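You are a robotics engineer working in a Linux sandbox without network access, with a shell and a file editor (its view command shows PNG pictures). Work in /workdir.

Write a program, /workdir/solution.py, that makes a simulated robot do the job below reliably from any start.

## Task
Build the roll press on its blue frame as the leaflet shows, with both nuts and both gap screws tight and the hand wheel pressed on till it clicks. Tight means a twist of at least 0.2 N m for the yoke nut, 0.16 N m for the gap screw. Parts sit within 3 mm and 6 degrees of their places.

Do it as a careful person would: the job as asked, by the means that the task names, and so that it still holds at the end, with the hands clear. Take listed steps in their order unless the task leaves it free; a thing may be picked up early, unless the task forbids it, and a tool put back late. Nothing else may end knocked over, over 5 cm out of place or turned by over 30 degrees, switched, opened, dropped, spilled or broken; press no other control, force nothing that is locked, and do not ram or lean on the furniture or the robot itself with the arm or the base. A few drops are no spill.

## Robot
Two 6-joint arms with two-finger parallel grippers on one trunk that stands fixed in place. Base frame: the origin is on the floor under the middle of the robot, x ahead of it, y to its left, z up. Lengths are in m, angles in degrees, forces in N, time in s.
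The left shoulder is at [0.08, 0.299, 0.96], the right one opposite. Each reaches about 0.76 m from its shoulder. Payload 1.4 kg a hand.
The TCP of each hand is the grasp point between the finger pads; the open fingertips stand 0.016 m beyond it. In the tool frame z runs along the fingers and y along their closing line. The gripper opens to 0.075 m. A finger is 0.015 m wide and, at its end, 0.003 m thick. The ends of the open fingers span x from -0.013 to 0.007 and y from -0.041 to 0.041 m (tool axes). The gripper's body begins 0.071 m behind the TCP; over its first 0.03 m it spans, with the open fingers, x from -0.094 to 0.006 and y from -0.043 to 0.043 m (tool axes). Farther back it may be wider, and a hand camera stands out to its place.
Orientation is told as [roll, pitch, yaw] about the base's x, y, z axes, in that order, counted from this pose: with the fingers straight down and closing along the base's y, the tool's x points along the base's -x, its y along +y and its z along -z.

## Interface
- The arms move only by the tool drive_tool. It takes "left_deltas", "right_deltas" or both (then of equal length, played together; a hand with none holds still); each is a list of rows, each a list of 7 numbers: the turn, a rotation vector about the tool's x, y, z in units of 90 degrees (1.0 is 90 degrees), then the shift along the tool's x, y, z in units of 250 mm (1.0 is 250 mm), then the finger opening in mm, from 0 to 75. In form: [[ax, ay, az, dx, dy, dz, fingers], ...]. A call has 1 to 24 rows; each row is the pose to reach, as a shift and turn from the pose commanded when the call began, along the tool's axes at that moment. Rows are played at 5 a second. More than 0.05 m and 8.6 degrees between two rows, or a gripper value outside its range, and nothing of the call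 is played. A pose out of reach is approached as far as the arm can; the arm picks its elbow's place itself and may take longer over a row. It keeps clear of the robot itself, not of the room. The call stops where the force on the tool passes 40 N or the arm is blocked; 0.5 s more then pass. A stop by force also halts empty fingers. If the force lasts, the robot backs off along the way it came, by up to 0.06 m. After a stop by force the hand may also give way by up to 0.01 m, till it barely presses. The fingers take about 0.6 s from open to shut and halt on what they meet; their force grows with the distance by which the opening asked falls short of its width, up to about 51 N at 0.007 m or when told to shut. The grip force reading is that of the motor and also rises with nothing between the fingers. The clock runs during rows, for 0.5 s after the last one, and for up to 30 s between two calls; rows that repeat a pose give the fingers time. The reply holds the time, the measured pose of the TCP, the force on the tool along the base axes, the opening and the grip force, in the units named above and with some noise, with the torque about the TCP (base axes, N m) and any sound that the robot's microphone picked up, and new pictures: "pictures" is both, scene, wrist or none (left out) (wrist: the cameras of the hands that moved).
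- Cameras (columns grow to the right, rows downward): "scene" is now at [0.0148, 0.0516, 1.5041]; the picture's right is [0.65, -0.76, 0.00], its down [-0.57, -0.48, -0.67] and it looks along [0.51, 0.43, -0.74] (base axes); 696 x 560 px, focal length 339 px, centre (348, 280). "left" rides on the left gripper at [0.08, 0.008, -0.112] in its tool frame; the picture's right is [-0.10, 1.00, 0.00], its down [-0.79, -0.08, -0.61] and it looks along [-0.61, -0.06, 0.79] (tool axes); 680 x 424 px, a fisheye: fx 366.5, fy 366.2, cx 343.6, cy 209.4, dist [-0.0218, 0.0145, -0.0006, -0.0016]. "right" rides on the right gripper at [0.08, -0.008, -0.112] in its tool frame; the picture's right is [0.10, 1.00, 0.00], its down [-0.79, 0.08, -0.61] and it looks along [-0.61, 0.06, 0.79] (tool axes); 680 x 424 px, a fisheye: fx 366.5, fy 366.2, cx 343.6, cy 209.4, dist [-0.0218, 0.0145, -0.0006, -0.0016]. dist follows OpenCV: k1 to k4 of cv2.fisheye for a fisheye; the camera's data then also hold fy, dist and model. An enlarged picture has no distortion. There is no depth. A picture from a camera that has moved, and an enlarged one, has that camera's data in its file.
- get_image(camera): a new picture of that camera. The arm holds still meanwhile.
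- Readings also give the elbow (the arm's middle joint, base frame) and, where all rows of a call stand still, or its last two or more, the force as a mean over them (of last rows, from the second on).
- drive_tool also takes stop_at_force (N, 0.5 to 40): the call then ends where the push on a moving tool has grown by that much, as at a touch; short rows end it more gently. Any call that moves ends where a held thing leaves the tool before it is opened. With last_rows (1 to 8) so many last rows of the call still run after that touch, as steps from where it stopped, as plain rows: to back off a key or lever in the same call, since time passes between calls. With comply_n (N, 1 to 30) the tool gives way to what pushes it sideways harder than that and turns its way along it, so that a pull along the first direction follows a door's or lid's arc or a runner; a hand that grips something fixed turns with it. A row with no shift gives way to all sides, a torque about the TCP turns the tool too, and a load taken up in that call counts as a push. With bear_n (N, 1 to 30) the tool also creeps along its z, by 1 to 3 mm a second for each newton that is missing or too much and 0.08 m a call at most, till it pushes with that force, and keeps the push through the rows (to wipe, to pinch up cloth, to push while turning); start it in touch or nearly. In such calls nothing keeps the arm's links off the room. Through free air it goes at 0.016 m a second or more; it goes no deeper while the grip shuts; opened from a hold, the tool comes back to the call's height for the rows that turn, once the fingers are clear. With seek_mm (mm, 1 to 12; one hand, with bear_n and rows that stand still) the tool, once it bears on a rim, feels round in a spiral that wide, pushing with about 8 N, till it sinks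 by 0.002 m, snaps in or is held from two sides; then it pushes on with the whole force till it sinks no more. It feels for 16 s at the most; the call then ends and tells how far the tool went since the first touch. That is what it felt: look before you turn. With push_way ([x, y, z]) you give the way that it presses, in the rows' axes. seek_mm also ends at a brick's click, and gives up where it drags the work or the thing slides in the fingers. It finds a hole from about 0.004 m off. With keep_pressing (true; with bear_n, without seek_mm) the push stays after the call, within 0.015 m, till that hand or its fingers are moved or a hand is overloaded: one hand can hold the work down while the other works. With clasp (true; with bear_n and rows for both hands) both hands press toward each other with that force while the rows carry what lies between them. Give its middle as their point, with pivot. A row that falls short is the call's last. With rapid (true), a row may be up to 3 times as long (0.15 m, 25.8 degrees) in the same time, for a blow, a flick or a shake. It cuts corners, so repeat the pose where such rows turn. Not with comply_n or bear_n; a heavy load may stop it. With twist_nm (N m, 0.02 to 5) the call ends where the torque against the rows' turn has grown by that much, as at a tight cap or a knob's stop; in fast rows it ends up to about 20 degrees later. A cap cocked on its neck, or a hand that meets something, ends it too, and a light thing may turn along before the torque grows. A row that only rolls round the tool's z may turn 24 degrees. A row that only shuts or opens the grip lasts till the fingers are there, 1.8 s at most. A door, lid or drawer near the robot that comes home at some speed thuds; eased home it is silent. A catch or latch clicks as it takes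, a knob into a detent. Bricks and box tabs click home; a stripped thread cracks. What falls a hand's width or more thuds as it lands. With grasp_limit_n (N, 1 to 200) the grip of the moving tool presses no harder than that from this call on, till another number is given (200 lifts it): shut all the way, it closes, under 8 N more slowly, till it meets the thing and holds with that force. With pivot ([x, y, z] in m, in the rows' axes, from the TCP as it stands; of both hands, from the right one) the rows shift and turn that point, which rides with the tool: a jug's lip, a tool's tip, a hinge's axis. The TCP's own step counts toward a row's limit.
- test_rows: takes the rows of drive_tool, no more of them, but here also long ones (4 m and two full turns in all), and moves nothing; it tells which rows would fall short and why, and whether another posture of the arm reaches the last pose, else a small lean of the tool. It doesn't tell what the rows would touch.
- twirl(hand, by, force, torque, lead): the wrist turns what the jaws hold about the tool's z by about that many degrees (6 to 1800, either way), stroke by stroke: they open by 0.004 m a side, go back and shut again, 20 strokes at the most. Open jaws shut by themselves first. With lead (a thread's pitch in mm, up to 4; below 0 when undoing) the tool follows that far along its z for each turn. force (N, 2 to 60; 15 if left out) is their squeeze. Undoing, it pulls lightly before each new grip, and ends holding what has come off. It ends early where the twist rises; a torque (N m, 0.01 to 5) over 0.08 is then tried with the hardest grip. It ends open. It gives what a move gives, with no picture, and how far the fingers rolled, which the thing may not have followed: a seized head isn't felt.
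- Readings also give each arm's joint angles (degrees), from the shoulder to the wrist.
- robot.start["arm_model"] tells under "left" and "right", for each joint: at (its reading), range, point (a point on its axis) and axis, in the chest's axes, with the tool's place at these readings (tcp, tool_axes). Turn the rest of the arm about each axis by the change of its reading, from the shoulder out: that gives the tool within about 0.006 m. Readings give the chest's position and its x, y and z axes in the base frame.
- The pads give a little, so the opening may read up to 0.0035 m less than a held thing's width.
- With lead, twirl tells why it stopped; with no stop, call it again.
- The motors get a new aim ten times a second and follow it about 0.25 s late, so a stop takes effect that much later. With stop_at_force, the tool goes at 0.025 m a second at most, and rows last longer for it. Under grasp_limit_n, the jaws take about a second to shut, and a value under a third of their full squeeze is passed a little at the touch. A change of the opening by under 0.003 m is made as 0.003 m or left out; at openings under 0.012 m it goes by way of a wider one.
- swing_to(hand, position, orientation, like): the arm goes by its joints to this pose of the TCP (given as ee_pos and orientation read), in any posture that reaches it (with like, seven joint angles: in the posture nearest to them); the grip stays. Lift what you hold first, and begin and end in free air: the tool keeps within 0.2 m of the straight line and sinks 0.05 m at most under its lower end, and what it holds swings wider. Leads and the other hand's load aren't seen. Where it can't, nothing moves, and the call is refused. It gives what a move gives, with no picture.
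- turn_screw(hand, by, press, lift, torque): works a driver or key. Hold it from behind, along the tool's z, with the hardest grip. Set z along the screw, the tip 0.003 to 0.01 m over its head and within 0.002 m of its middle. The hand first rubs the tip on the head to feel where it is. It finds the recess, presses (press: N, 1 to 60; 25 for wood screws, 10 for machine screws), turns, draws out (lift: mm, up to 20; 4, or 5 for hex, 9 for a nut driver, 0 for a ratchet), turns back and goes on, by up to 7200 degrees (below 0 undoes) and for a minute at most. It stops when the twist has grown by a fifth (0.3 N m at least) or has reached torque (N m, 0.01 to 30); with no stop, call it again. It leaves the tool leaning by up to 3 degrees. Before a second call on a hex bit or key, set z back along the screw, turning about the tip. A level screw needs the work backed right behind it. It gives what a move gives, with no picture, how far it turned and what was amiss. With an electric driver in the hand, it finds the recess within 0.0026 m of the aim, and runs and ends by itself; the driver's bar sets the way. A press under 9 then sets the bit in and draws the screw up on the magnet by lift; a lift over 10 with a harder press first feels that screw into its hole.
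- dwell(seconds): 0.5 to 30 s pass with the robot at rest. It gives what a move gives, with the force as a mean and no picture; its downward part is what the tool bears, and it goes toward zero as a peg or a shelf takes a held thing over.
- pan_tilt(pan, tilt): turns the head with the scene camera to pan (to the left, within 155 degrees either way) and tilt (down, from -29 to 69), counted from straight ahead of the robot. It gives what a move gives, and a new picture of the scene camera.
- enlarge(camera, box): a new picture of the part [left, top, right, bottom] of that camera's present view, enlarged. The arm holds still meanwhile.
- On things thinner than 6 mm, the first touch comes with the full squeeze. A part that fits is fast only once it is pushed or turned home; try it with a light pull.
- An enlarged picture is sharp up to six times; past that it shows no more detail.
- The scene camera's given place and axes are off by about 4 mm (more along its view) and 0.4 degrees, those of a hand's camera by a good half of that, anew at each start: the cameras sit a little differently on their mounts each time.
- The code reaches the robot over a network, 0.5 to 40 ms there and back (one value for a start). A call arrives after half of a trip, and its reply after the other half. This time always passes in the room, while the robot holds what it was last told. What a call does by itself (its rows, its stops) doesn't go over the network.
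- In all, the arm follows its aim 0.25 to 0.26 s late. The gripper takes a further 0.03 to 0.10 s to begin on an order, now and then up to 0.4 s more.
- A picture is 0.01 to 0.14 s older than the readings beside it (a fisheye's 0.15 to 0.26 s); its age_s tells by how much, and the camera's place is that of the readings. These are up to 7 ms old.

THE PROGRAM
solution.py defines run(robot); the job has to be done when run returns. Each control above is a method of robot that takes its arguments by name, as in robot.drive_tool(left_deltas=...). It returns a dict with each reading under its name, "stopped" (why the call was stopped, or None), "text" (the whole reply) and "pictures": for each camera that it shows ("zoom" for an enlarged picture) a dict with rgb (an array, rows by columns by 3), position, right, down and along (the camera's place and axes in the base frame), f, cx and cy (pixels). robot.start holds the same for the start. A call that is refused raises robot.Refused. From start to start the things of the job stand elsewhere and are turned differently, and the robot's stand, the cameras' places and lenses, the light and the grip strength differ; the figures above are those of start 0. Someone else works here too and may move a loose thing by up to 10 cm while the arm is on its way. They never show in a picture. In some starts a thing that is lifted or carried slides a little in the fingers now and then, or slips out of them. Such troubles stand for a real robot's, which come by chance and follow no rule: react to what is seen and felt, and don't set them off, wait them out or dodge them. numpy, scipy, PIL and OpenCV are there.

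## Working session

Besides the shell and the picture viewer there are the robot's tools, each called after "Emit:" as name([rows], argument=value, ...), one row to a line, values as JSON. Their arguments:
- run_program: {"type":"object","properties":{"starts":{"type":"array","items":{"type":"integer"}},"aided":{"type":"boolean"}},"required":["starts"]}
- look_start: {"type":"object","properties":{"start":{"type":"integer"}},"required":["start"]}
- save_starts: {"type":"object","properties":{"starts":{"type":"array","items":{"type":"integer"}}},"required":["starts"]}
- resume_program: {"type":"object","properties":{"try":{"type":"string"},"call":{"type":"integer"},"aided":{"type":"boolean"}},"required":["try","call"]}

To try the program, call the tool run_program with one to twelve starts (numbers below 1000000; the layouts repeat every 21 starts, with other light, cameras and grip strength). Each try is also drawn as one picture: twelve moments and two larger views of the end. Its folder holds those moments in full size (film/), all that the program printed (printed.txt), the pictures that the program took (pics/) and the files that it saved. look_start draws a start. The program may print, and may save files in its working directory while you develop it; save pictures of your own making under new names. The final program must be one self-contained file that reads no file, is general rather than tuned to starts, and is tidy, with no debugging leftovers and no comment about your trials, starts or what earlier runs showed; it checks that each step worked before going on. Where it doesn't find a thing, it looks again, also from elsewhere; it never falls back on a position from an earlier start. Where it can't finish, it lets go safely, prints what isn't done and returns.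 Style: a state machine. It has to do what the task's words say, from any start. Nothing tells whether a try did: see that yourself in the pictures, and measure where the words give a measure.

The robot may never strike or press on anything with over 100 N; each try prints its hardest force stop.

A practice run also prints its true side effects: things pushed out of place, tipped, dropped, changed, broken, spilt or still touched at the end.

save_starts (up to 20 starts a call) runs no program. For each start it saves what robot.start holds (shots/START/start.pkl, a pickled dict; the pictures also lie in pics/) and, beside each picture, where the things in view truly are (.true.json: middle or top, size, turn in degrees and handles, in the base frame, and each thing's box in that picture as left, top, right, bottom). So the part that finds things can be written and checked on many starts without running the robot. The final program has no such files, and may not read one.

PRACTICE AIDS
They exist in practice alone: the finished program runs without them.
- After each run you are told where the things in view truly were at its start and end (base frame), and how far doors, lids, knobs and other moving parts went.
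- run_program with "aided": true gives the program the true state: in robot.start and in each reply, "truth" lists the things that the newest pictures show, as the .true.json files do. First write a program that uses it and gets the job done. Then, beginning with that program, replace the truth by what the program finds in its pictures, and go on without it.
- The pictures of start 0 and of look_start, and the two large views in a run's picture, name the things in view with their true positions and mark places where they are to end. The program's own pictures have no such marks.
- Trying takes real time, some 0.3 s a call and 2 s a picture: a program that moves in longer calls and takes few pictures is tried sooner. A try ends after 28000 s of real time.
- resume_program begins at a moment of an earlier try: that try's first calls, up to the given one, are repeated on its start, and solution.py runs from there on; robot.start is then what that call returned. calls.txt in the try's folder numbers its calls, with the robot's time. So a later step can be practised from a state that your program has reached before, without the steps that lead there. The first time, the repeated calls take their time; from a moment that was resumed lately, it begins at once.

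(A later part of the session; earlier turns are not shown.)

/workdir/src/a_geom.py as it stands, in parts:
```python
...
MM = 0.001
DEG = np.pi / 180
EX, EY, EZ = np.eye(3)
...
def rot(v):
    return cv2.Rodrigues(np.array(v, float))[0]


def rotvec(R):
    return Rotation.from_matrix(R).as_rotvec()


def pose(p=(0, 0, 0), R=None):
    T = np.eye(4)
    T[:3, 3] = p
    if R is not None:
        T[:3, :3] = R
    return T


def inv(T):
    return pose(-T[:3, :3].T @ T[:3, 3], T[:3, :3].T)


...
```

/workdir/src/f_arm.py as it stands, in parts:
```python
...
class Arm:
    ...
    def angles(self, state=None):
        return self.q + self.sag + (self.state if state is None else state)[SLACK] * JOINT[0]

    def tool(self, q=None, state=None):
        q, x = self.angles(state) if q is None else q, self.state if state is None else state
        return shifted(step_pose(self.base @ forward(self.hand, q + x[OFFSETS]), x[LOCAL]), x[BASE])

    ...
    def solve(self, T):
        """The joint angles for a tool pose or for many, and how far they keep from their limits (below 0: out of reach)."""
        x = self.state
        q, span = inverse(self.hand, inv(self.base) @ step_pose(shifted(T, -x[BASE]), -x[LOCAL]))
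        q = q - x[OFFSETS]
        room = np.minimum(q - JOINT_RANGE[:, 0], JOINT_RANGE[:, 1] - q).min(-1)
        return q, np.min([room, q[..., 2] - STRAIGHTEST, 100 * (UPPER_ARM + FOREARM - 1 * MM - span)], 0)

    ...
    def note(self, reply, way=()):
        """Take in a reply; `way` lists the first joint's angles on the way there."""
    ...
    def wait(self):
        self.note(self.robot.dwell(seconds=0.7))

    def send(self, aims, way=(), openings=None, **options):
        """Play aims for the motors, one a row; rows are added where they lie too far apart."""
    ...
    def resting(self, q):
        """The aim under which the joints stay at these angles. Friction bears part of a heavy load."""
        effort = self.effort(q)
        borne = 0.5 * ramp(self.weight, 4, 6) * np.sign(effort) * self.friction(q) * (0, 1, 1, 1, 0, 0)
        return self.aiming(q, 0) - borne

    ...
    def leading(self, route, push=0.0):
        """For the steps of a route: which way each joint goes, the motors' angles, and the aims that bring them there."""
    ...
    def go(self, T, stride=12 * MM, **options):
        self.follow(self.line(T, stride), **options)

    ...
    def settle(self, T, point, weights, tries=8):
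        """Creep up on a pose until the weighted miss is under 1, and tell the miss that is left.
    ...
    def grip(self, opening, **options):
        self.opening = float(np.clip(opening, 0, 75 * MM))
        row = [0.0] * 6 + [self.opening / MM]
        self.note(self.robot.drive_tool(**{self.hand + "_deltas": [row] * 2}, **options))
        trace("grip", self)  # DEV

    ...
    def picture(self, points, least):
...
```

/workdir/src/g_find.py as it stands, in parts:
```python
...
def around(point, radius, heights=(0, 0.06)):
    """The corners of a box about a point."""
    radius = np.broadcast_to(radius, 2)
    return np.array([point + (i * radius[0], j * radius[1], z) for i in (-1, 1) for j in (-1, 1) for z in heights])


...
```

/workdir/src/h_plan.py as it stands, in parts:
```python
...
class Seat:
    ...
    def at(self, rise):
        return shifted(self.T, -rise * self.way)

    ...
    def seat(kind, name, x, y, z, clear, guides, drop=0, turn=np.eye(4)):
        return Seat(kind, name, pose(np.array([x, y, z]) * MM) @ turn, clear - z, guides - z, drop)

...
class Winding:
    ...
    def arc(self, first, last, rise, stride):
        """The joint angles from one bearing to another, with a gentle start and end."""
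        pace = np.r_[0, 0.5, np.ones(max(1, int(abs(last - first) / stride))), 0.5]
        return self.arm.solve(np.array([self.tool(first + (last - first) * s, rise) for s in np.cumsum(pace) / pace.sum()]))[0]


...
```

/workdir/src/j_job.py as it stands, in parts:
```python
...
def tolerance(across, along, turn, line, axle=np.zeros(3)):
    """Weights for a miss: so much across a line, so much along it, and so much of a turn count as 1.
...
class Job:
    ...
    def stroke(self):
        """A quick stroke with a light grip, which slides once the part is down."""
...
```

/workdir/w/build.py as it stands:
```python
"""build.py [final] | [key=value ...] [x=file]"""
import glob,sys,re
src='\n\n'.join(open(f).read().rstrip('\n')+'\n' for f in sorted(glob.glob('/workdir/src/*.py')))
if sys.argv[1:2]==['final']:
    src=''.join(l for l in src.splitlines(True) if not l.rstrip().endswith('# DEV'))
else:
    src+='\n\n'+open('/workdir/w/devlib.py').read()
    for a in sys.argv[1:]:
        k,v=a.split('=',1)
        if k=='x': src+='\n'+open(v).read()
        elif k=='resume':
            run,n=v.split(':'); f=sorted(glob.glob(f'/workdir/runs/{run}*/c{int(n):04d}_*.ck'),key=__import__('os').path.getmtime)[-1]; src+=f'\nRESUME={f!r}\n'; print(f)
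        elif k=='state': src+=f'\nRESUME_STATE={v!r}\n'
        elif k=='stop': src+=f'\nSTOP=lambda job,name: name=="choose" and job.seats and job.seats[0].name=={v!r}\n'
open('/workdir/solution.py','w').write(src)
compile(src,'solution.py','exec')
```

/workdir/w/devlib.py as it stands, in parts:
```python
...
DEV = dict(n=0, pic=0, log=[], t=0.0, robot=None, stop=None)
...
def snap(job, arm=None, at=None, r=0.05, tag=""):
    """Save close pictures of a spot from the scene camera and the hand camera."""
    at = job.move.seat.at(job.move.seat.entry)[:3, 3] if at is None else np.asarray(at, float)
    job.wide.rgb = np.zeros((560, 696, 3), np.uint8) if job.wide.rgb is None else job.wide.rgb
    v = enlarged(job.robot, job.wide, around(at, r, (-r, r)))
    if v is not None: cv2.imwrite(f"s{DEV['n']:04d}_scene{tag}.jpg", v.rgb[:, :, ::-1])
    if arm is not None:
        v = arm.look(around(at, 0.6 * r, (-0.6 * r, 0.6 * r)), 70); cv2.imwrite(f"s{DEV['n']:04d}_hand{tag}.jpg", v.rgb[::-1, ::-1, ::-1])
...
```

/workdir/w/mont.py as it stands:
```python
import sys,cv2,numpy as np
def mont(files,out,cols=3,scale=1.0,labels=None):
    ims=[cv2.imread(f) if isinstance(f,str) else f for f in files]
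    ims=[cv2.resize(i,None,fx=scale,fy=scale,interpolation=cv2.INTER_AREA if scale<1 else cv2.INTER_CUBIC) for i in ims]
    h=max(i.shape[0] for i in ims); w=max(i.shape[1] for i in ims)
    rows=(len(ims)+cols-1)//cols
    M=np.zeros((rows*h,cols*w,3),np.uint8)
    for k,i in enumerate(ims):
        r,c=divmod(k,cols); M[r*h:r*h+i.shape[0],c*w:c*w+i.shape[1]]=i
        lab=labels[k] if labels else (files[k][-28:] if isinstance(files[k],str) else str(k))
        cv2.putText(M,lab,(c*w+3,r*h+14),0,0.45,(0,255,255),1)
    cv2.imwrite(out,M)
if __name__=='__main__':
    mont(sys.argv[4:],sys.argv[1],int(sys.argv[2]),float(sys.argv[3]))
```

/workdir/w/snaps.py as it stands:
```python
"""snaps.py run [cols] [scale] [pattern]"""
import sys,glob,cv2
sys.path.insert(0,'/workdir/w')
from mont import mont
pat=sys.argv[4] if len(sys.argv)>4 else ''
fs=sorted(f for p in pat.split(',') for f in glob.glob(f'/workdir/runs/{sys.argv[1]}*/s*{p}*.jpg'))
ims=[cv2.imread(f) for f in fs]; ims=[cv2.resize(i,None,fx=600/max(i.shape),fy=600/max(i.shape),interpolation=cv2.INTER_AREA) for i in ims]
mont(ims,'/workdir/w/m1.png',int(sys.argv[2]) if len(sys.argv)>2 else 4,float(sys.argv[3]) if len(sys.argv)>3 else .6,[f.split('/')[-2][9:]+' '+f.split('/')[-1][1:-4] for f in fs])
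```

```bash
cd /workdir; for r in runs/02[6-9]* runs/03[0-2]*; do grep -H winding $r/notes.txt 2>/dev/null | sed -E 's/ +/ /g; s/runs.//; s/.notes.txt//' | head -4; done; grep -n "def sweep" -A14 src_v1/h_plan.py | cut -c1-170;  grep -n "def grips" -A32 src_v1/h_plan.py | grep -i -A3 "nut\|screw" | cut -c1-170; for s in 203 204 207 209 208 210; do echo "## $s"; grep -E "winding|stroke|STOPPED|twists|knob" runs/038_start$s/notes.txt | awk '/winding/{print; n=0} /stroke \[/{n++; if(n==3||n==9||n==15)print} /twists/{print}' | sed -E 's/ +/ /g' | cut -c1-120 | head -18; done
```

```text
030_start12:[543 924s] winding left [ 0.77 0. -0.64] -85.0 40.0
030_start12:[601 1017s] winding right [ 0.87 0. -0.5 ] -30.0 75.0
031_start12:[683 1194s] winding left [ 0.64 0. -0.77] -55.0 20.0
032_start12:[791 1406s] winding right [ 0.77 0. -0.64] -25.0 50.0
147:def sweep(arm, seat, grip, solids):
148-    """The widest range of bearings over which a grip can turn a threaded part, on all its way down."""
149-    hand = hand_shape(arm.hand, grip.loose)
150-    best, run = [0.0], []
151-    for bearing in np.arange(-180, 180, 5) * DEG:
152-        poses = [seat.at(rise) @ pose(R=rot(bearing * EZ)) @ grip.T for rise in (0, approach_rise(seat))]
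153-        free = min(arm.solve(T)[1] for T in poses) > 8 * DEG and min(gap(hand, T, solids) for T in poses) > 3 * MM
154-        run = run + [bearing] if free else []
155-        best = max(best, run, key=len)
156-    return best[0], best[-1]
157-
158-
159-def approach_rise(seat):
160-    """The rise from which a part comes straight to its seat."""
161-    top = {"lower roll": STUD_TOP + 16, "upper roll": STUD_TOP + 16, "yoke": STUD_TOP + 20, "table": 55}.get(seat.kind, STUD_TOP + 8) * MM
72-    if kind == "nut":
73-        return [Grip((0, 0, 13.5), 0, tilt, 23.2, pad=(1, 10)) for tilt in tilts]
74-    if kind == "screw":
75-        return [Grip((0, 0, 46), 0, tilt, 30.2) for tilt in tilts]
76-    if kind == "table":
77-        spots = [(0, 32, 0), (-9, 33, 0.3), (9, 33, 0.3), (-16, 35, 1), (15, 37, 1)]
--
85-    if kind in ("nut", "screw"):
86-        return [pose(R=rot(a * DEG * EZ)) for a in range(0, 360, 10)]
87-    if kind in ("lower roll", "upper roll", "wheel"):
88-        return [pose(R=rot(a * DEG * EY)) for a in range(-90, 91, 5)]
## 203
[362 572s] winding left [ 0.77 0. -0.64] -90.0 40.0
[369 593s] stroke [-2.94 0.26 1.15] [-3. 0. 2.84] [-3.1 -1.51 0.5 ] 0.08 22.1
[378 627s] stroke [ 0.47 -0.93 -3.41] [-4.01 0. 6.08] [-2.7 -1.11 0.3 ] 0.04 22.0
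[387 660s] stroke [ 0.52 -0.84 -0.02] [-4.72 0. 4.76] [-2. -1.71 -0.1 ] 0.05 22.1
[414 720s] twists [0. 0.2 0.2 0.26 0.25 0.26 0.31 0.36]
[446 770s] winding right [ 0.94 0. -0.34] -35.0 80.0
[453 790s] stroke [-3.19 -0.59 -0.98] [-3.25 0. -3.96] [ 2.01 -3.29 -0.1 ] 0.09 22.0
[462 820s] stroke [0.01 0.49 0.12] [-6.47 0. -2.67] [ 1.81 -2.6 1. ] 0.07 22.1
[471 852s] stroke [-0.32 -0.39 0.52] [-3.83 0. -4.17] [-0.99 -2.7 -0.3 ] 0.05 22.1
[489 914s] winding right [ 0.94 0. -0.34] -35.0 80.0
[497 934s] stroke [-4.31 0.02 -0.46] [-6.75 0. -1.87] [ 3.01 -4.19 0.2 ] 0.15 22.1
[498 938s] winding right [ 0.94 0. -0.34] -35.0 80.0
[506 960s] stroke [-3.73 0.66 1.01] [-7.3 0. -3.67] [ 3.51 -4.59 -0.1 ] 0.11 22.1
[507 966s] winding right [ 0.94 0. -0.34] -35.0 80.0
[529 993s] twists [0. 0.15 0.14 0.21 0.19 0.27 0.35]
[562 1038s] winding left [ 0.94 0. -0.34] -65.0 40.0
[572 1073s] stroke [-4.44 -0.24 1.02] [-3.27 0. 1.23] [ 2.81 -4.19 -0.1 ] 0.03 29.0
[581 1103s] stroke [-1.13 -3.66 -2.95] [-6.46 0. 1.01] [ 3.41 -4.59 -0.6 ] 0.05 28.8
## 204
[351 553s] winding left [ 0.77 0. -0.64] -90.0 40.0
[358 574s] stroke [-2.95 0.02 2.49] [-5.11 0. 0.91] [-3.9 -1.79 1. ] 0.08 22.2
[367 607s] stroke [-0.57 -0.48 -1.64] [-5.93 0. 4.77] [-3.8 -1.49 -0.4 ] 0.07 22.2
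[376 640s] stroke [-0.67 -1.26 -0.9 ] [-3.63 0. 3.43] [-2.7 -1.99 0.6 ] 0.03 22.2
[404 704s] twists [0. 0.18 0.22 0.24 0.22 0.27 0.32 0.29]
[444 766s] winding right [ 0.94 0. -0.34] -35.0 85.0
[451 788s] stroke [-1.49 -0.12 1.73] [-2.17 0. 2.2 ] [ 1.19 -3.2 -0.1 ] 0.08 22.2
[460 820s] stroke [ 1.54 -1.26 0.67] [-2.88 0. 3.68] [ 2.19 -4.4 -0.3 ] 0.14 22.2
[470 854s] stroke [-0.19 -1.29 -1.18] [-0.65 0. 4.31] [ 1.19 -3.4 -1. ] 0.07 22.2
[488 920s] winding right [ 0.94 0. -0.34] -35.0 85.0
[496 941s] stroke [-2.5 0.49 0.52] [-3.86 0. 0.25] [ 0.89 -4.2 0.3 ] 0.12 22.2
[498 952s] winding right [ 0.94 0. -0.34] -35.0 85.0
[506 974s] stroke [-3.63 0.48 0.96] [-4. 0. 0.31] [ 0.69 -3. -0.4 ] 0.12 22.2
[520 992s] twists [0. 0.29 0.34]
[580 1058s] winding left [ 0.94 0. -0.34] -65.0 40.0
[590 1092s] stroke [-4.42 -2.47 0.03] [-1.9 0. 0.11] [ 1.39 -4.2 0.1 ] 0.05 29.3
[599 1123s] stroke [-2. -2.28 0.2 ] [-4.66 0. 0.8 ] [ 1.99 -4.8 0. ] 0.07 29.3
[608 1154s] stroke [-0.26 -2.12 0.49] [-6.89 0. 0.62] [ 2.49 -5. -0.5 ] 0.1 29.5
## 207
[544 859s] winding left [ 0.77 0. -0.64] -90.0 40.0
[554 895s] stroke [-0.01 0.74 2.68] [-5.77 0. 2.09] [-3.19 -1.52 1.4 ] 0.1 22.5
[563 928s] stroke [-0.71 -1.56 1.81] [-4.14 0. 3.43] [-1.89 -2.41 0.3 ] 0.05 22.2
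[572 961s] stroke [ 3.03 -0.08 1.01] [-6.11 0. 4.05] [-2.29 -1.31 -1. ] 0.1 22.2
[595 1021s] twists [0. 0.24 0.25 0.27 0.28]
[631 1074s] winding right [ 0.94 0. -0.34] -35.0 85.0
[638 1097s] stroke [-0.84 -0.68 1.56] [-0.73 0. 5.19] [ 2.72 -4.09 0.3 ] 0.07 22.5
[647 1130s] stroke [-0.63 -0.64 2.06] [-2.66 0. 8. ] [ 2.11 -2.89 -0.3 ] 0.06 22.2
[656 1163s] stroke [-1.4 -1.2 -0.22] [-1.97 0. 7.42] [ 1.62 -4.29 0.8 ] 0.12 22.2
[692 1239s] twists [0. 0.13 0.16 0.15 0.19 0.2 0.26 0.28 0.25 0.28 0.32]
[730 1289s] winding left [ 0.87 0. -0.5 ] -65.0 40.0
[740 1325s] stroke [-1.88 0.78 -0.16] [-7.13 0. 1.79] [ 2.22 -3.59 0.3 ] 0.08 29.4
[749 1355s] stroke [-0.73 -2.09 0.4 ] [-7.9 0. 2.16] [ 3.62 -4.88 -0.3 ] 0.04 29.4
[758 1386s] stroke [-0.28 -3.66 0.54] [-8. 0. 1.83] [ 3.92 -4.48 0. ] 0.03 29.4
[780 1437s] twists [0. 0.55 0.66]
[813 1486s] winding right [ 0.77 0. -0.64] -30.0 50.0
[820 1503s] stroke [ 0.92 -0.46 0.06] [1.1 0. 0.8] [-1.89 -2.01 -0.9 ] 0.09 29.4
[829 1529s] stroke [-0.07 0.7 0.19] [1.71 0. 1.08] [-1.89 -3.01 -0.1 ] 0.1 29.4
## 209
[343 554s] winding left [ 0.77 0. -0.64] -90.0 40.0
[353 591s] stroke [-0.26 2.17 3.74] [-7.43 0. 0.04] [-2.7 -2.6 -0.3] 0.08 22.4
[359 608s] winding left [ 0.77 0. -0.64] -90.0 40.0
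[366 630s] stroke [-4.38 -0.93 0.83] [-4.7 0. 0.11] [-1.8 -1.7 0.1] 0.08 22.1
[375 663s] stroke [ 1.4 -1.89 -0.74] [-5.08 0. 1.71] [-2.8 -2. 0.6] 0.06 22.1
[384 696s] stroke [ 1.61 -1.45 -0.43] [-5.79 0. 1.5 ] [-3.7 -1.3 0.6] 0.08 22.1
[387 712s] winding left [ 0.77 0. -0.64] -90.0 40.0
[393 723s] winding left [ 0.77 0. -0.64] -90.0 40.0
[399 737s] winding left [ 0.77 0. -0.64] -90.0 40.0
[418 764s] twists [0. 0.15 0.19 0.21 0.31 0.33]
[467 832s] winding right [ 0.94 0. -0.34] -35.0 85.0
[474 854s] stroke [-1.42 -0.93 0.69] [-1.4 0. 2.75] [ 0.9 -3.4 0.4] 0.07 22.1
[483 888s] stroke [ 1.28 -1.52 0.05] [-1.78 0. 3.58] [ 1.4 -3.7 -0.3] 0.07 22.1
[492 921s] stroke [ 0.07 -0.94 -0.14] [-2.15 0. 3.56] [ 0.5 -3.3 -0.3] 0.09 22.1
[522 989s] twists [0. 0.07 0.14 0.15 0.17 0.23 0.21 0.28 0.3 ]
[551 1028s] winding left [ 0.87 0. -0.5 ] -65.0 40.0
[561 1063s] stroke [-4.21 -0.42 0.91] [-6.41 0. -0.03] [ 2.1 -5.4 -0.2] 0.05 29.0
[570 1094s] stroke [-0.93 -3.14 1.48] [-8. 0. -0.59] [ 2.7 -5.5 0.1] 0.07 29.7
## 208
[598 934s] winding left [ 0.77 0. -0.64] -90.0 40.0
[608 970s] stroke [-3.3 0.8 1.4] [-4.13 0. 2.12] [-2.4 -2.1 -0.4] 0.06 22.3
[617 1003s] stroke [ 1.22 -1.5 -2.58] [-5.99 0. 6.9 ] [-2. -1.7 -0.9] 0.07 22.3
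[626 1036s] stroke [-0.87 -2.56 -1.02] [-5.4 0. 4.12] [-2.7 -2.8 0.3] 0.07 22.0
[654 1102s] twists [0. 0.17 0.25 0.23 0.27 0.3 ]
[706 1187s] winding right [ 0.94 0. -0.34] -40.0 85.0
[713 1209s] stroke [-1.41 -0.39 1.87] [-1.71 0. 4.63] [ 2.9 -3.7 0.5] 0.04 22.3
[722 1242s] stroke [ 1.72 -1.52 0.62] [-3.67 0. 5.45] [ 1.6 -3.3 0. ] 0.09 22.3
[731 1275s] stroke [-1.3 -1.07 -1.64] [-0.53 0. 5.69] [ 2. -3.5 -0.7] 0.05 22.3
[750 1347s] winding right [ 0.94 0. -0.34] -40.0 85.0
[758 1368s] stroke [-2.75 -0.19 1.81] [-4.66 0. 1.07] [ 2.7 -3.3 0.2] 0.01 22.3
[759 1374s] winding right [ 0.94 0. -0.34] -40.0 85.0
[767 1397s] winding right [ 0.94 0. -0.34] -40.0 85.0
[775 1419s] stroke [-2.5 0.26 1.83] [-4.53 0. 0.54] [ 0.2 -5.2 -0.2] 0.12 22.3
[776 1425s] winding right [ 0.94 0. -0.34] -40.0 85.0
[785 1447s] winding right [ 0.94 0. -0.34] -40.0 85.0
[794 1472s] stroke [-2.81 -0.7 -1. ] [-3.04 0. -0.01] [ 2.7 -5.3 -0.4] -0.03 22.3
[796 1484s] winding right [ 0.94 0. -0.34] -40.0 85.0
## 210
[297 464s] winding left [ 0. 0. -1.] -80.0 50.0
[304 486s] stroke [0.33 0.53 0.28] [0.33 0. 0.21] [ 0.77 -1.21 0.9 ] 0.04 22.1
[313 518s] stroke [-1.32 0.84 0.43] [-0.2 0. -0.01] [ 0.07 -0.78 -0.2 ] 0.03 22.1
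[322 551s] stroke [-0.86 0.58 0.02] [-1.98 0. 0.79] [ 0.49 -1.91 -0.3 ] 0.04 22.1
[342 580s] twists [0. 0.07 0.09 0.06 0.09 0.09 0.1 0.13 0.21 0.24 0.28 0.31]
[371 622s] winding left [ 0. 0. -1.] -95.0 35.0
[378 644s] stroke [-1.79 1.21 -0.59] [-2.35 0. 0.76] [ 1.33 -2.62 -0.1 ] 0.1 22.1
[387 677s] stroke [ 1.04 -0.18 -1.1 ] [-3.47 0. 1.11] [ 2.61 -1.5 0.6 ] 0.02 22.4
[396 710s] stroke [-0.91 -0.16 -0.82] [-2.44 0. 1.17] [ 2.18 -1.5 0. ] 0.02 22.1
[419 741s] twists [0. 0.05 0.08 0.18 0.15 0.18 0.24 0.28 0.29]
[469 799s] winding left [ 0. 0. -1.] -80.0 50.0
[476 822s] stroke [-1.69 0.8 -0. ] [-1.52 0. 0.33] [ 0.63 -1.35 -0.2 ] 0.06 29.6
[485 855s] stroke [-0.11 0.49 -0.89] [-2.85 0. 0.85] [ 1.9 -1.07 -0.6 ] 0.04 29.2
[494 888s] stroke [-1.05 0.62 0.33] [-3.26 0. 0.99] [ 0.63 -1.35 -0.3 ] 0.09 29.2
[506 922s] winding left [ 0. 0. -1.] -80.0 50.0
[513 945s] stroke [-2.83 0.93 0.47] [-3. 0. 0.39] [ 2.39 -1.99 0.4 ] 0.56 29.2
[525 980s] stroke [-2.24 0.36 -0.58] [0.3 0. 1.46] [ 1.69 -1. 0.8 ] 0.54 29.2
[530 991s] winding left [ 0. 0. -1.] -80.0 50.0
```

```bash
cd /workdir; ls runs/038_start206/c037*; cat > w/x51.py <<'E'
def _miss(job, bearing):
    w = job.winding; T = w.seat.at(job.height) @ pose(R=rot(bearing * EZ))
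    A = inv(T) @ w.arm.tool()
    return (A[:3, 3] - w.grip.T[:3, 3]) / MM, rotvec(A[:3, :3] @ w.grip.T[:3, :3].T) / DEG
def EXPERIMENT(job):
    w = job.winding; arm = w.arm
    apart, light = w.grip.width + 10 * MM, w.grip.width - 4.5 * MM
    def rep(tag, bearing, pic=False):
        note(tag, *_miss(job, bearing), arm.force.round(0), round(arm.width / MM, 1), (arm.q / DEG).round(0))
        if pic: snap(job, arm, w.seat.T[:3, 3] + 0.01 * EZ, 0.05, tag)
    rep("start", w.low, True)
    for stride, pic in ((15, True), (15, False), (8, False), (8, False)):
        back, forth = (arm.leading(w.arc(*ends, job.height, stride * DEG))[2] for ends in ((w.low, w.high), (w.high, w.low)))
        aims = [arm.resting(arm.angles()), *back, back[-1], arm.resting(arm.solve(w.tool(w.high, job.height))[0])]
        arm.send(aims, openings=[apart] * len(aims), rapid=True); rep(f"back{stride}", w.high, pic)
        arm.wait(); rep("wait", w.high)
        arm.grip(light); rep("grip", w.high)
        arm.send(forth, rapid=True); rep("forth", w.low, pic)
        arm.wait(); rep("wait", w.low)
        arm.grip(apart)
    job.stroke(); rep("old", w.low, True)
E
python3 w/build.py resume=038_start206:375 x=w/x51.py
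```

```text
runs/038_start206/c0375_wind.ck
/workdir/runs/038_start206/c0375_wind.ck
```

Emit:
resume_program(try="038_start206", call=375)

```text
start 206: the program ran to its end; ended at 680 s after 41 calls; force stops 0; side effects: cal nut1 is still touched; picture: runs/039_start206/film.png
truly, at the start (base frame, m): lower roll middle [0.429, 0.308, 0.771], turned 25.0 degrees; long-ended upper roll middle [0.499, 0.329, 0.771], turned 25.0 degrees; press yoke middle [0.665, 0.284, 0.746], turned -110.0 degrees; half bearing middle [0.51, 0.167, 0.749], turned -108.0 degrees; double bearing middle [0.499, -0.119, 0.757], turned -117.0 degrees; half bearing middle [0.425, -0.198, 0.749], turned -106.0 degrees; feed table middle [0.677, -0.176, 0.758], turned -109.0 degrees; half bearing middle [0.476, -0.049, 0.749], turned -59.0 degrees; double bearing middle [0.404, -0.11, 0.757], turned -69.0 degrees; half bearing middle [0.455, -0.259, 0.749], turned -67.0 degrees; feed table middle [0.645, -0.344, 0.758], turned -83.0 degrees; yoke nut middle [0.511, -0.268, 0.749], turned -108.0 degrees; gap screw middle [0.567, -0.302, 0.77], turned -91.0 degrees; yoke nut middle [0.465, -0.312, 0.749], turned -79.0 degrees; gap screw middle [0.567, -0.362, 0.77], turned -91.0 degrees; hand wheel middle [0.554, -0.181, 0.776], turned -4.0 degrees
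truly, at the end (base frame, m): lower roll middle [0.59, 0.015, 0.79], turned -180.0 degrees; long-ended upper roll middle [0.591, 0.004, 0.824], turned 0.0 degrees; press yoke middle [0.591, 0.01, 0.852], turned -90.0 degrees; half bearing middle [0.59, 0.076, 0.833], turned -90.0 degrees; feed table middle [0.677, -0.176, 0.758], turned -109.0 degrees; half bearing middle [0.59, -0.057, 0.781], turned -90.0 degrees; double bearing middle [0.59, -0.056, 0.807], turned -90.0 degrees; half bearing middle [0.59, -0.056, 0.833], turned -90.0 degrees; feed table middle [0.645, -0.344, 0.758], turned -83.0 degrees; yoke nut middle [0.511, -0.268, 0.749], turned -108.0 degrees; gap screw middle [0.567, -0.302, 0.77], turned -91.0 degrees; yoke nut middle [0.564, 0.076, 0.873], turned -126.0 degrees; gap screw middle [0.567, -0.362, 0.77], turned -91.0 degrees; hand wheel middle [0.554, -0.181, 0.776], turned -4.0 degrees; wheel holder middle [0.556, -0.19, 0.75], turned -93.0 degrees; roll holder middle [0.464, 0.319, 0.756], turned -65.0 degrees
```

```bash
cd /workdir; export OMP_NUM_THREADS=1; sed -E 's/ +/ /g' runs/039_start206/notes.txt | cut -c1-150; python3 w/snaps.py 039_start206 4 0.6
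```

```text
[375 0s] start [ 0.89 1.2 -6.71] [-0.09 0.26 -0.07] [ 1. -0. -1.] 36.8 [ 9. 65. 40. 61. 29. -71.]
[378 625s] back15 [-5.54 -0.11 -8.87] [ 1.16 1.34 -1.21] [-0. 1. -1.] 33.0 [ 35. 58. 54. 49. 143. 62.]
[381 627s] wait [-5.1 -0.04 -8.35] [ 1.1 1.14 -1.07] [-1. 1. -1.] 33.0 [ 35. 58. 54. 49. 143. 62.]
[382 628s] grip [-5.2 2.4 -8.17] [ 1.68 1.09 -0.93] [-0. -1. 0.] 22.4 [ 35. 58. 54. 50. 143. 62.]
[383 630s] forth [ -7.73 -12.1 -26.06] [-7.36 2.85 2.98] [-6. -0. -2.] 22.7 [ 9. 65. 43. 62. 31. -67.]
[385 630s] drift [ 2.51 -0.78 -0.15 -0.05 -0.43 0.42]
[387 632s] drift [14.63 13.54 4.17 -1.43 -2.23 4.65]
[390 634s] wait [-4.4 -1.48 -9.62] [-1.9 1.18 0.59] [1. 1. 0.] 22.4 [ 9. 65. 40. 63. 29. -71.]
[392 638s] back15 [-15.81 -7.68 -12.25] [ 0.34 3.02 -2.67] [-1. -2. -1.] 33.3 [ 36. 58. 53. 49. 141. 62.]
[393 639s] wait [-15.69 -7.67 -12.13] [ 0.1 2.96 -2.44] [-1. -2. -1.] 33.3 [ 36. 58. 53. 49. 141. 63.]
[394 641s] grip [-16.32 -3.03 -13.05] [ 1.46 3.13 -2.34] [-3. -1. -1.] 18.2 [ 36. 58. 53. 51. 141. 62.]
[395 643s] forth [-14.25 -13.04 -28.18] [-8.46 3.13 3.68] [-6. 1. -3.] 18.2 [ 8. 65. 43. 63. 31. -67.]
[396 644s] wait [-10.75 -2.78 -11.52] [-3.1 1.66 1.3 ] [-2. 2. 0.] 18.2 [ 8. 65. 40. 64. 30. -71.]
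[398 650s] back8 [1.9 0.03 1.03] [ 0.22 0.16 -0.21] [-2. 2. 0.] 33.3 [ 35. 57. 53. 50. 144. 62.]
[399 651s] wait [1.89 0.18 1.32] [ 0.28 0.16 -0.21] [-2. 2. -1.] 33.3 [ 35. 57. 53. 50. 144. 62.]
[400 652s] grip [1.91 1.67 1.27] [ 0.65 0.11 -0.08] [-2. 2. -0.] 22.1 [ 35. 58. 53. 50. 144. 62.]
[401 657s] forth [ -0.36 -8.94 -12.54] [-4.73 0.49 1.13] [-5. -1. -1.] 22.4 [ 9. 64. 42. 62. 28. -69.]
[402 658s] wait [ 1.63 -0.75 0.69] [-1.14 -0.25 0.13] [-0. -1. 1.] 22.1 [ 9. 64. 40. 63. 28. -70.]
[404 664s] back8 [ 2.18 -0.85 1.57] [ 0.01 0.01 -0.16] [-1. 2. 0.] 33.3 [ 35. 58. 53. 50. 144. 62.]
[405 665s] wait [ 2.2 -0.88 1.77] [ 0.01 0.01 -0.17] [-1. 2. -1.] 33.3 [ 35. 58. 53. 50. 144. 62.]
[406 666s] grip [2.08 2.05 1.58] [ 0.71 -0.07 -0.01] [-0. 0. 0.] 22.1 [ 35. 57. 53. 50. 144. 62.]
[407 670s] forth [ 0.29 -8.66 -11.76] [-4.18 0.52 0.96] [-4. -2. -1.] 22.4 [ 9. 64. 43. 62. 29. -69.]
[408 671s] wait [ 2.17 -0.62 0.28] [-0.82 -0.14 0.02] [-1. -1. -0.] 22.1 [ 9. 64. 40. 62. 28. -70.]
[410 678s] stroke [-5.05 7.22 24.18] [0. 0. 0.] [-3.91 -4.8 -3.2 ] 0.13 22.4
[410 678s] old [ 4.91 -9.41 -23.45] [-5.57 0.84 1.49] [-4. -5. -3.] 22.4 [ 10. 65. 43. 60. 29. -67.]
[412 678s] drift [ 2.38 -1.36 -0.24 -0.02 -0.43 0.32]
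[414 679s] drift [14.46 14.12 4.5 -1.36 -2.43 4.61]
```

View /workdir/w/m1.png

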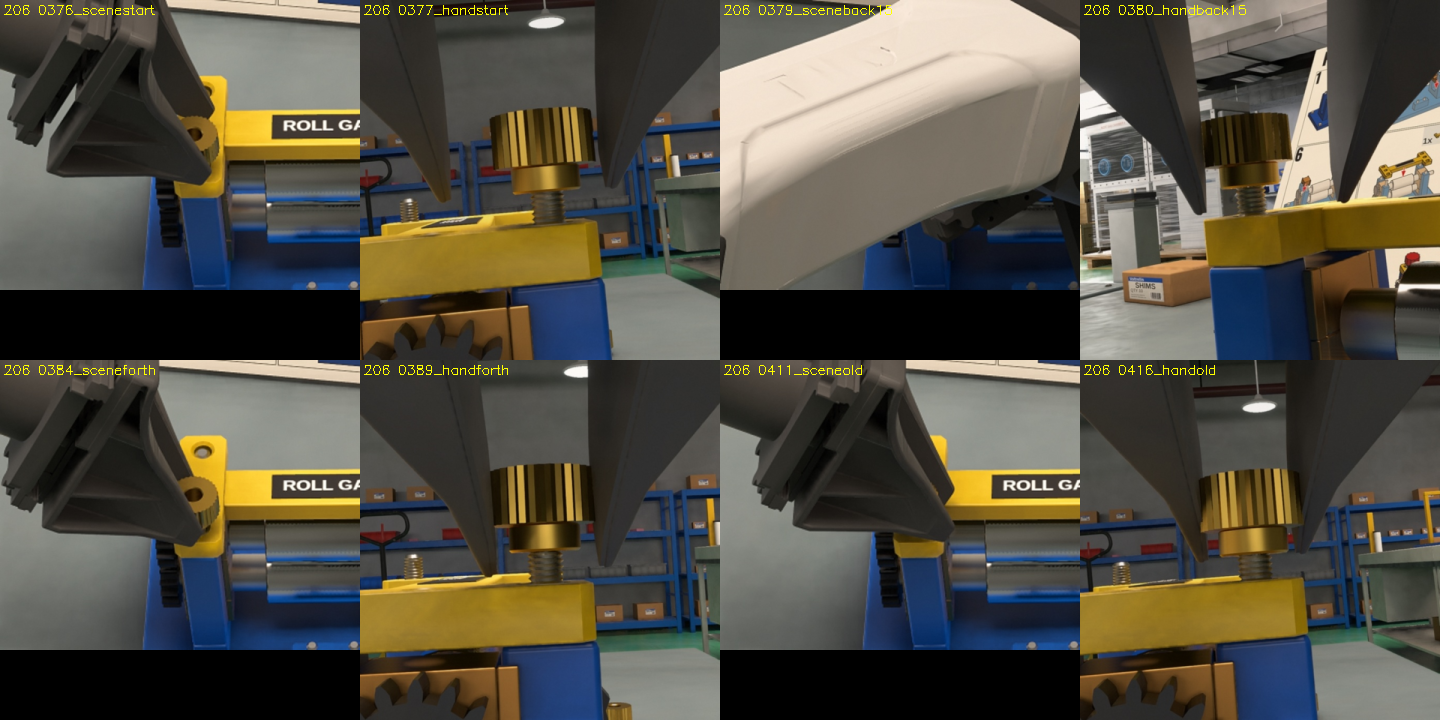

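```bash
cd /workdir; cat > w/x51.py <<'E'
def _miss(job, bearing, h=0):
    w = job.winding; T = w.seat.at(job.height + h) @ pose(R=rot(bearing * EZ))
    A = inv(T) @ w.arm.tool()
    return (A[:3, 3] - w.grip.T[:3, 3]) / MM, rotvec(A[:3, :3] @ w.grip.T[:3, :3].T) / DEG
def EXPERIMENT(job):
    w = job.winding; arm = w.arm
    apart, light = w.grip.width + 10 * MM, w.grip.width - 4.5 * MM
    def rep(tag, bearing, h, pic=False):
        note(tag, *_miss(job, bearing, h), arm.force.round(0), round(arm.width / MM, 1), (arm.q / DEG).round(1))
        if pic:
            snap(job, None, w.seat.T[:3, 3] + 0.02 * EZ, 0.05, tag)
            v = arm.picture(around(w.seat.T[:3, 3] + 0.015 * EZ, 0.03, (-0.03, 0.03)), 70); cv2.imwrite(f"s{DEV['n']:04d}_hand{tag}.jpg", v.rgb[::-1, ::-1, ::-1])
    for h, op in ((25 * MM, apart), (0, light)):
        arm.go(w.tool(w.low, job.height + h)); T = w.tool(w.low, job.height + h); arm.settle(T, T[:3, 3], tolerance(1.5 * MM, 1.5 * MM, 2 * DEG, EZ), 5)
        back, forth = (arm.leading(w.arc(*ends, job.height + h, 8 * DEG))[2] for ends in ((w.low, w.high), (w.high, w.low)))
        aims = [arm.resting(arm.angles()), *back, back[-1], arm.resting(arm.solve(w.tool(w.high, job.height + h))[0])]
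        arm.send(aims, openings=[apart] * len(aims), rapid=True); rep("back", w.high, h)
        arm.grip(op)
        note("last aims", np.array(forth[-4:]) / DEG, w.arc(w.high, w.low, job.height + h, 8 * DEG)[-4:] / DEG)
        arm.send(forth, rapid=True); rep("forth", w.low, h, True)
        arm.wait(); rep("wait", w.low, h, True)
        arm.grip(apart)
E
python3 w/build.py resume=038_start206:375 x=w/x51.py
```

```text
/workdir/runs/038_start206/c0375_wind.ck
```

Emit:
resume_program(try="038_start206", call=375)

```text
start 206: the program ran to its end; ended at 663 s after 31 calls; force stops 0; side effects: none; picture: runs/040_start206/film.png
truly, at the start (base frame, m): lower roll middle [0.429, 0.308, 0.771], turned 25.0 degrees; long-ended upper roll middle [0.499, 0.329, 0.771], turned 25.0 degrees; press yoke middle [0.665, 0.284, 0.746], turned -110.0 degrees; half bearing middle [0.51, 0.167, 0.749], turned -108.0 degrees; double bearing middle [0.499, -0.119, 0.757], turned -117.0 degrees; half bearing middle [0.425, -0.198, 0.749], turned -106.0 degrees; feed table middle [0.677, -0.176, 0.758], turned -109.0 degrees; half bearing middle [0.476, -0.049, 0.749], turned -59.0 degrees; double bearing middle [0.404, -0.11, 0.757], turned -69.0 degrees; half bearing middle [0.455, -0.259, 0.749], turned -67.0 degrees; feed table middle [0.645, -0.344, 0.758], turned -83.0 degrees; yoke nut middle [0.511, -0.268, 0.749], turned -108.0 degrees; gap screw middle [0.567, -0.302, 0.77], turned -91.0 degrees; yoke nut middle [0.465, -0.312, 0.749], turned -79.0 degrees; gap screw middle [0.567, -0.362, 0.77], turned -91.0 degrees; hand wheel middle [0.554, -0.181, 0.776], turned -4.0 degrees
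truly, at the end (base frame, m): lower roll middle [0.59, 0.015, 0.79], turned -180.0 degrees; long-ended upper roll middle [0.591, 0.004, 0.824], turned 0.0 degrees; press yoke middle [0.591, 0.009, 0.852], turned -90.0 degrees; half bearing middle [0.59, 0.076, 0.781], turned -90.0 degrees; double bearing middle [0.59, 0.076, 0.807], turned -90.0 degrees; half bearing middle [0.59, 0.076, 0.833], turned -90.0 degrees; feed table middle [0.677, -0.176, 0.758], turned -109.0 degrees; half bearing middle [0.59, -0.056, 0.833], turned -90.0 degrees; feed table middle [0.645, -0.344, 0.758], turned -83.0 degrees; yoke nut middle [0.511, -0.268, 0.749], turned -108.0 degrees; gap screw middle [0.567, -0.302, 0.77], turned -91.0 degrees; yoke nut middle [0.564, 0.076, 0.874], turned 170.0 degrees; gap screw middle [0.567, -0.362, 0.77], turned -91.0 degrees; hand wheel middle [0.554, -0.181, 0.776], turned -4.0 degrees; roll holder middle [0.464, 0.319, 0.756], turned -65.0 degrees; wheel holder middle [0.556, -0.19, 0.75], turned -93.0 degrees
```

```bash
cd /workdir; export OMP_NUM_THREADS=1; sed -E 's/ +/ /g' runs/040_start206/notes.txt | cut -c1-150; python3 w/snaps.py 040_start206 4 0.6; tail -22 runs/040_start206/calls.txt | tr '\n' ';'
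```

```text
[382 631s] settled 5 1.63 [ 0.66 -0.33 2.15 -0.49 -0.89 0.67]
[383 636s] back [ 0.83 0.73 -0.34] [ 0.47 0.55 -0.46] [-1. 1. -0.] 33.0 [ 35. 56.6 49.2 54.7 143.5 62. ]
[384 637s] last aims [[ 10.17 43.71 76.93 21.89 37.86 -41.93]
 [ 9.29 49.34 65.56 35.85 32.59 -52.54]
 [ 8.7 58.08 48.16 54.95 28.61 -65.22]
 [ 8.51 65.64 33.17 68.38 27.2 -72.29]] [[ 10.99 42.2 78.56 20.68 39.07 -40.5 ]
 [ 10.09 47.73 67.25 34.69 33.83 -51.14]
 [ 9.48 56.29 50.04 53.78 29.89 -63.85]
 [ 9.28 63.57 35.53 67.02 28.5 -70.94]]
[385 641s] forth [-2.65 6.42 -4.02] [0.26 0.19 0.86] [-3. -0. -1.] 33.0 [ 8.9 64.8 34. 66.4 28.9 -70.1]
[388 642s] wait [-2.15 5.17 -2.11] [ 0.45 -0.07 0.24] [ 1. -0. 0.] 33.0 [ 8.9 65.2 32.8 67.8 28.5 -71.1]
[397 650s] settled 5 0.36 [ 0.2 -0.09 0.1 0.63 0.01 -0.14]
[398 655s] back [ 2.64 -1.98 0.43] [-0.17 -0.2 -0.13] [-0. -0. 0.] 33.0 [ 35. 57.8 52.9 49.2 144.2 62.2]
[399 656s] last aims [[ 10.22 45.53 79.96 17.16 37.67 -41.73]
 [ 9.32 50.7 69.15 31.03 32.4 -52.37]
 [ 8.71 58.54 53.2 49.59 28.43 -65.09]
 [ 8.51 64.67 40.94 61.72 27.04 -72.18]] [[ 10.99 44.15 81.13 16.16 39.07 -40.49]
 [ 10.09 49.26 70.31 30.1 33.83 -51.14]
 [ 9.48 57.04 54.34 48.75 29.89 -63.86]
 [ 9.28 63.13 42.06 60.93 28.5 -70.94]]
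[400 661s] forth [ 2.29 -0.28 -1. ] [-0.72 -0. -0.01] [-0. -1. -0.] 22.1 [ 9.4 64.1 40.3 62. 28.4 -70.5]
[403 662s] wait [ 2.5 -0.38 -1.05] [-0.63 -0.1 -0.15] [-0. -1. 0.] 22.1 [ 9.4 64.2 40.3 62. 28.3 -70.7]
385 640.8 s drive_tool;386 640.8 s enlarge;387 640.9 s enlarge;388 642.1 s dwell;389 642.1 s enlarge;390 642.1 s enlarge;391 643.0 s drive_tool;392 644.8 s drive_tool;393 645.9 s drive_tool;394 647.0 s drive_tool;395 648.1 s drive_tool;396 649.3 s drive_tool;397 650.4 s drive_tool;398 655.2 s drive_tool;399 656.3 s drive_tool;400 660.9 s drive_tool;401 661.0 s enlarge;402 661.0 s enlarge;403 662.2 s dwell;404 662.2 s enlarge;405 662.2 s enlarge;406 663.4 s drive_tool;
```

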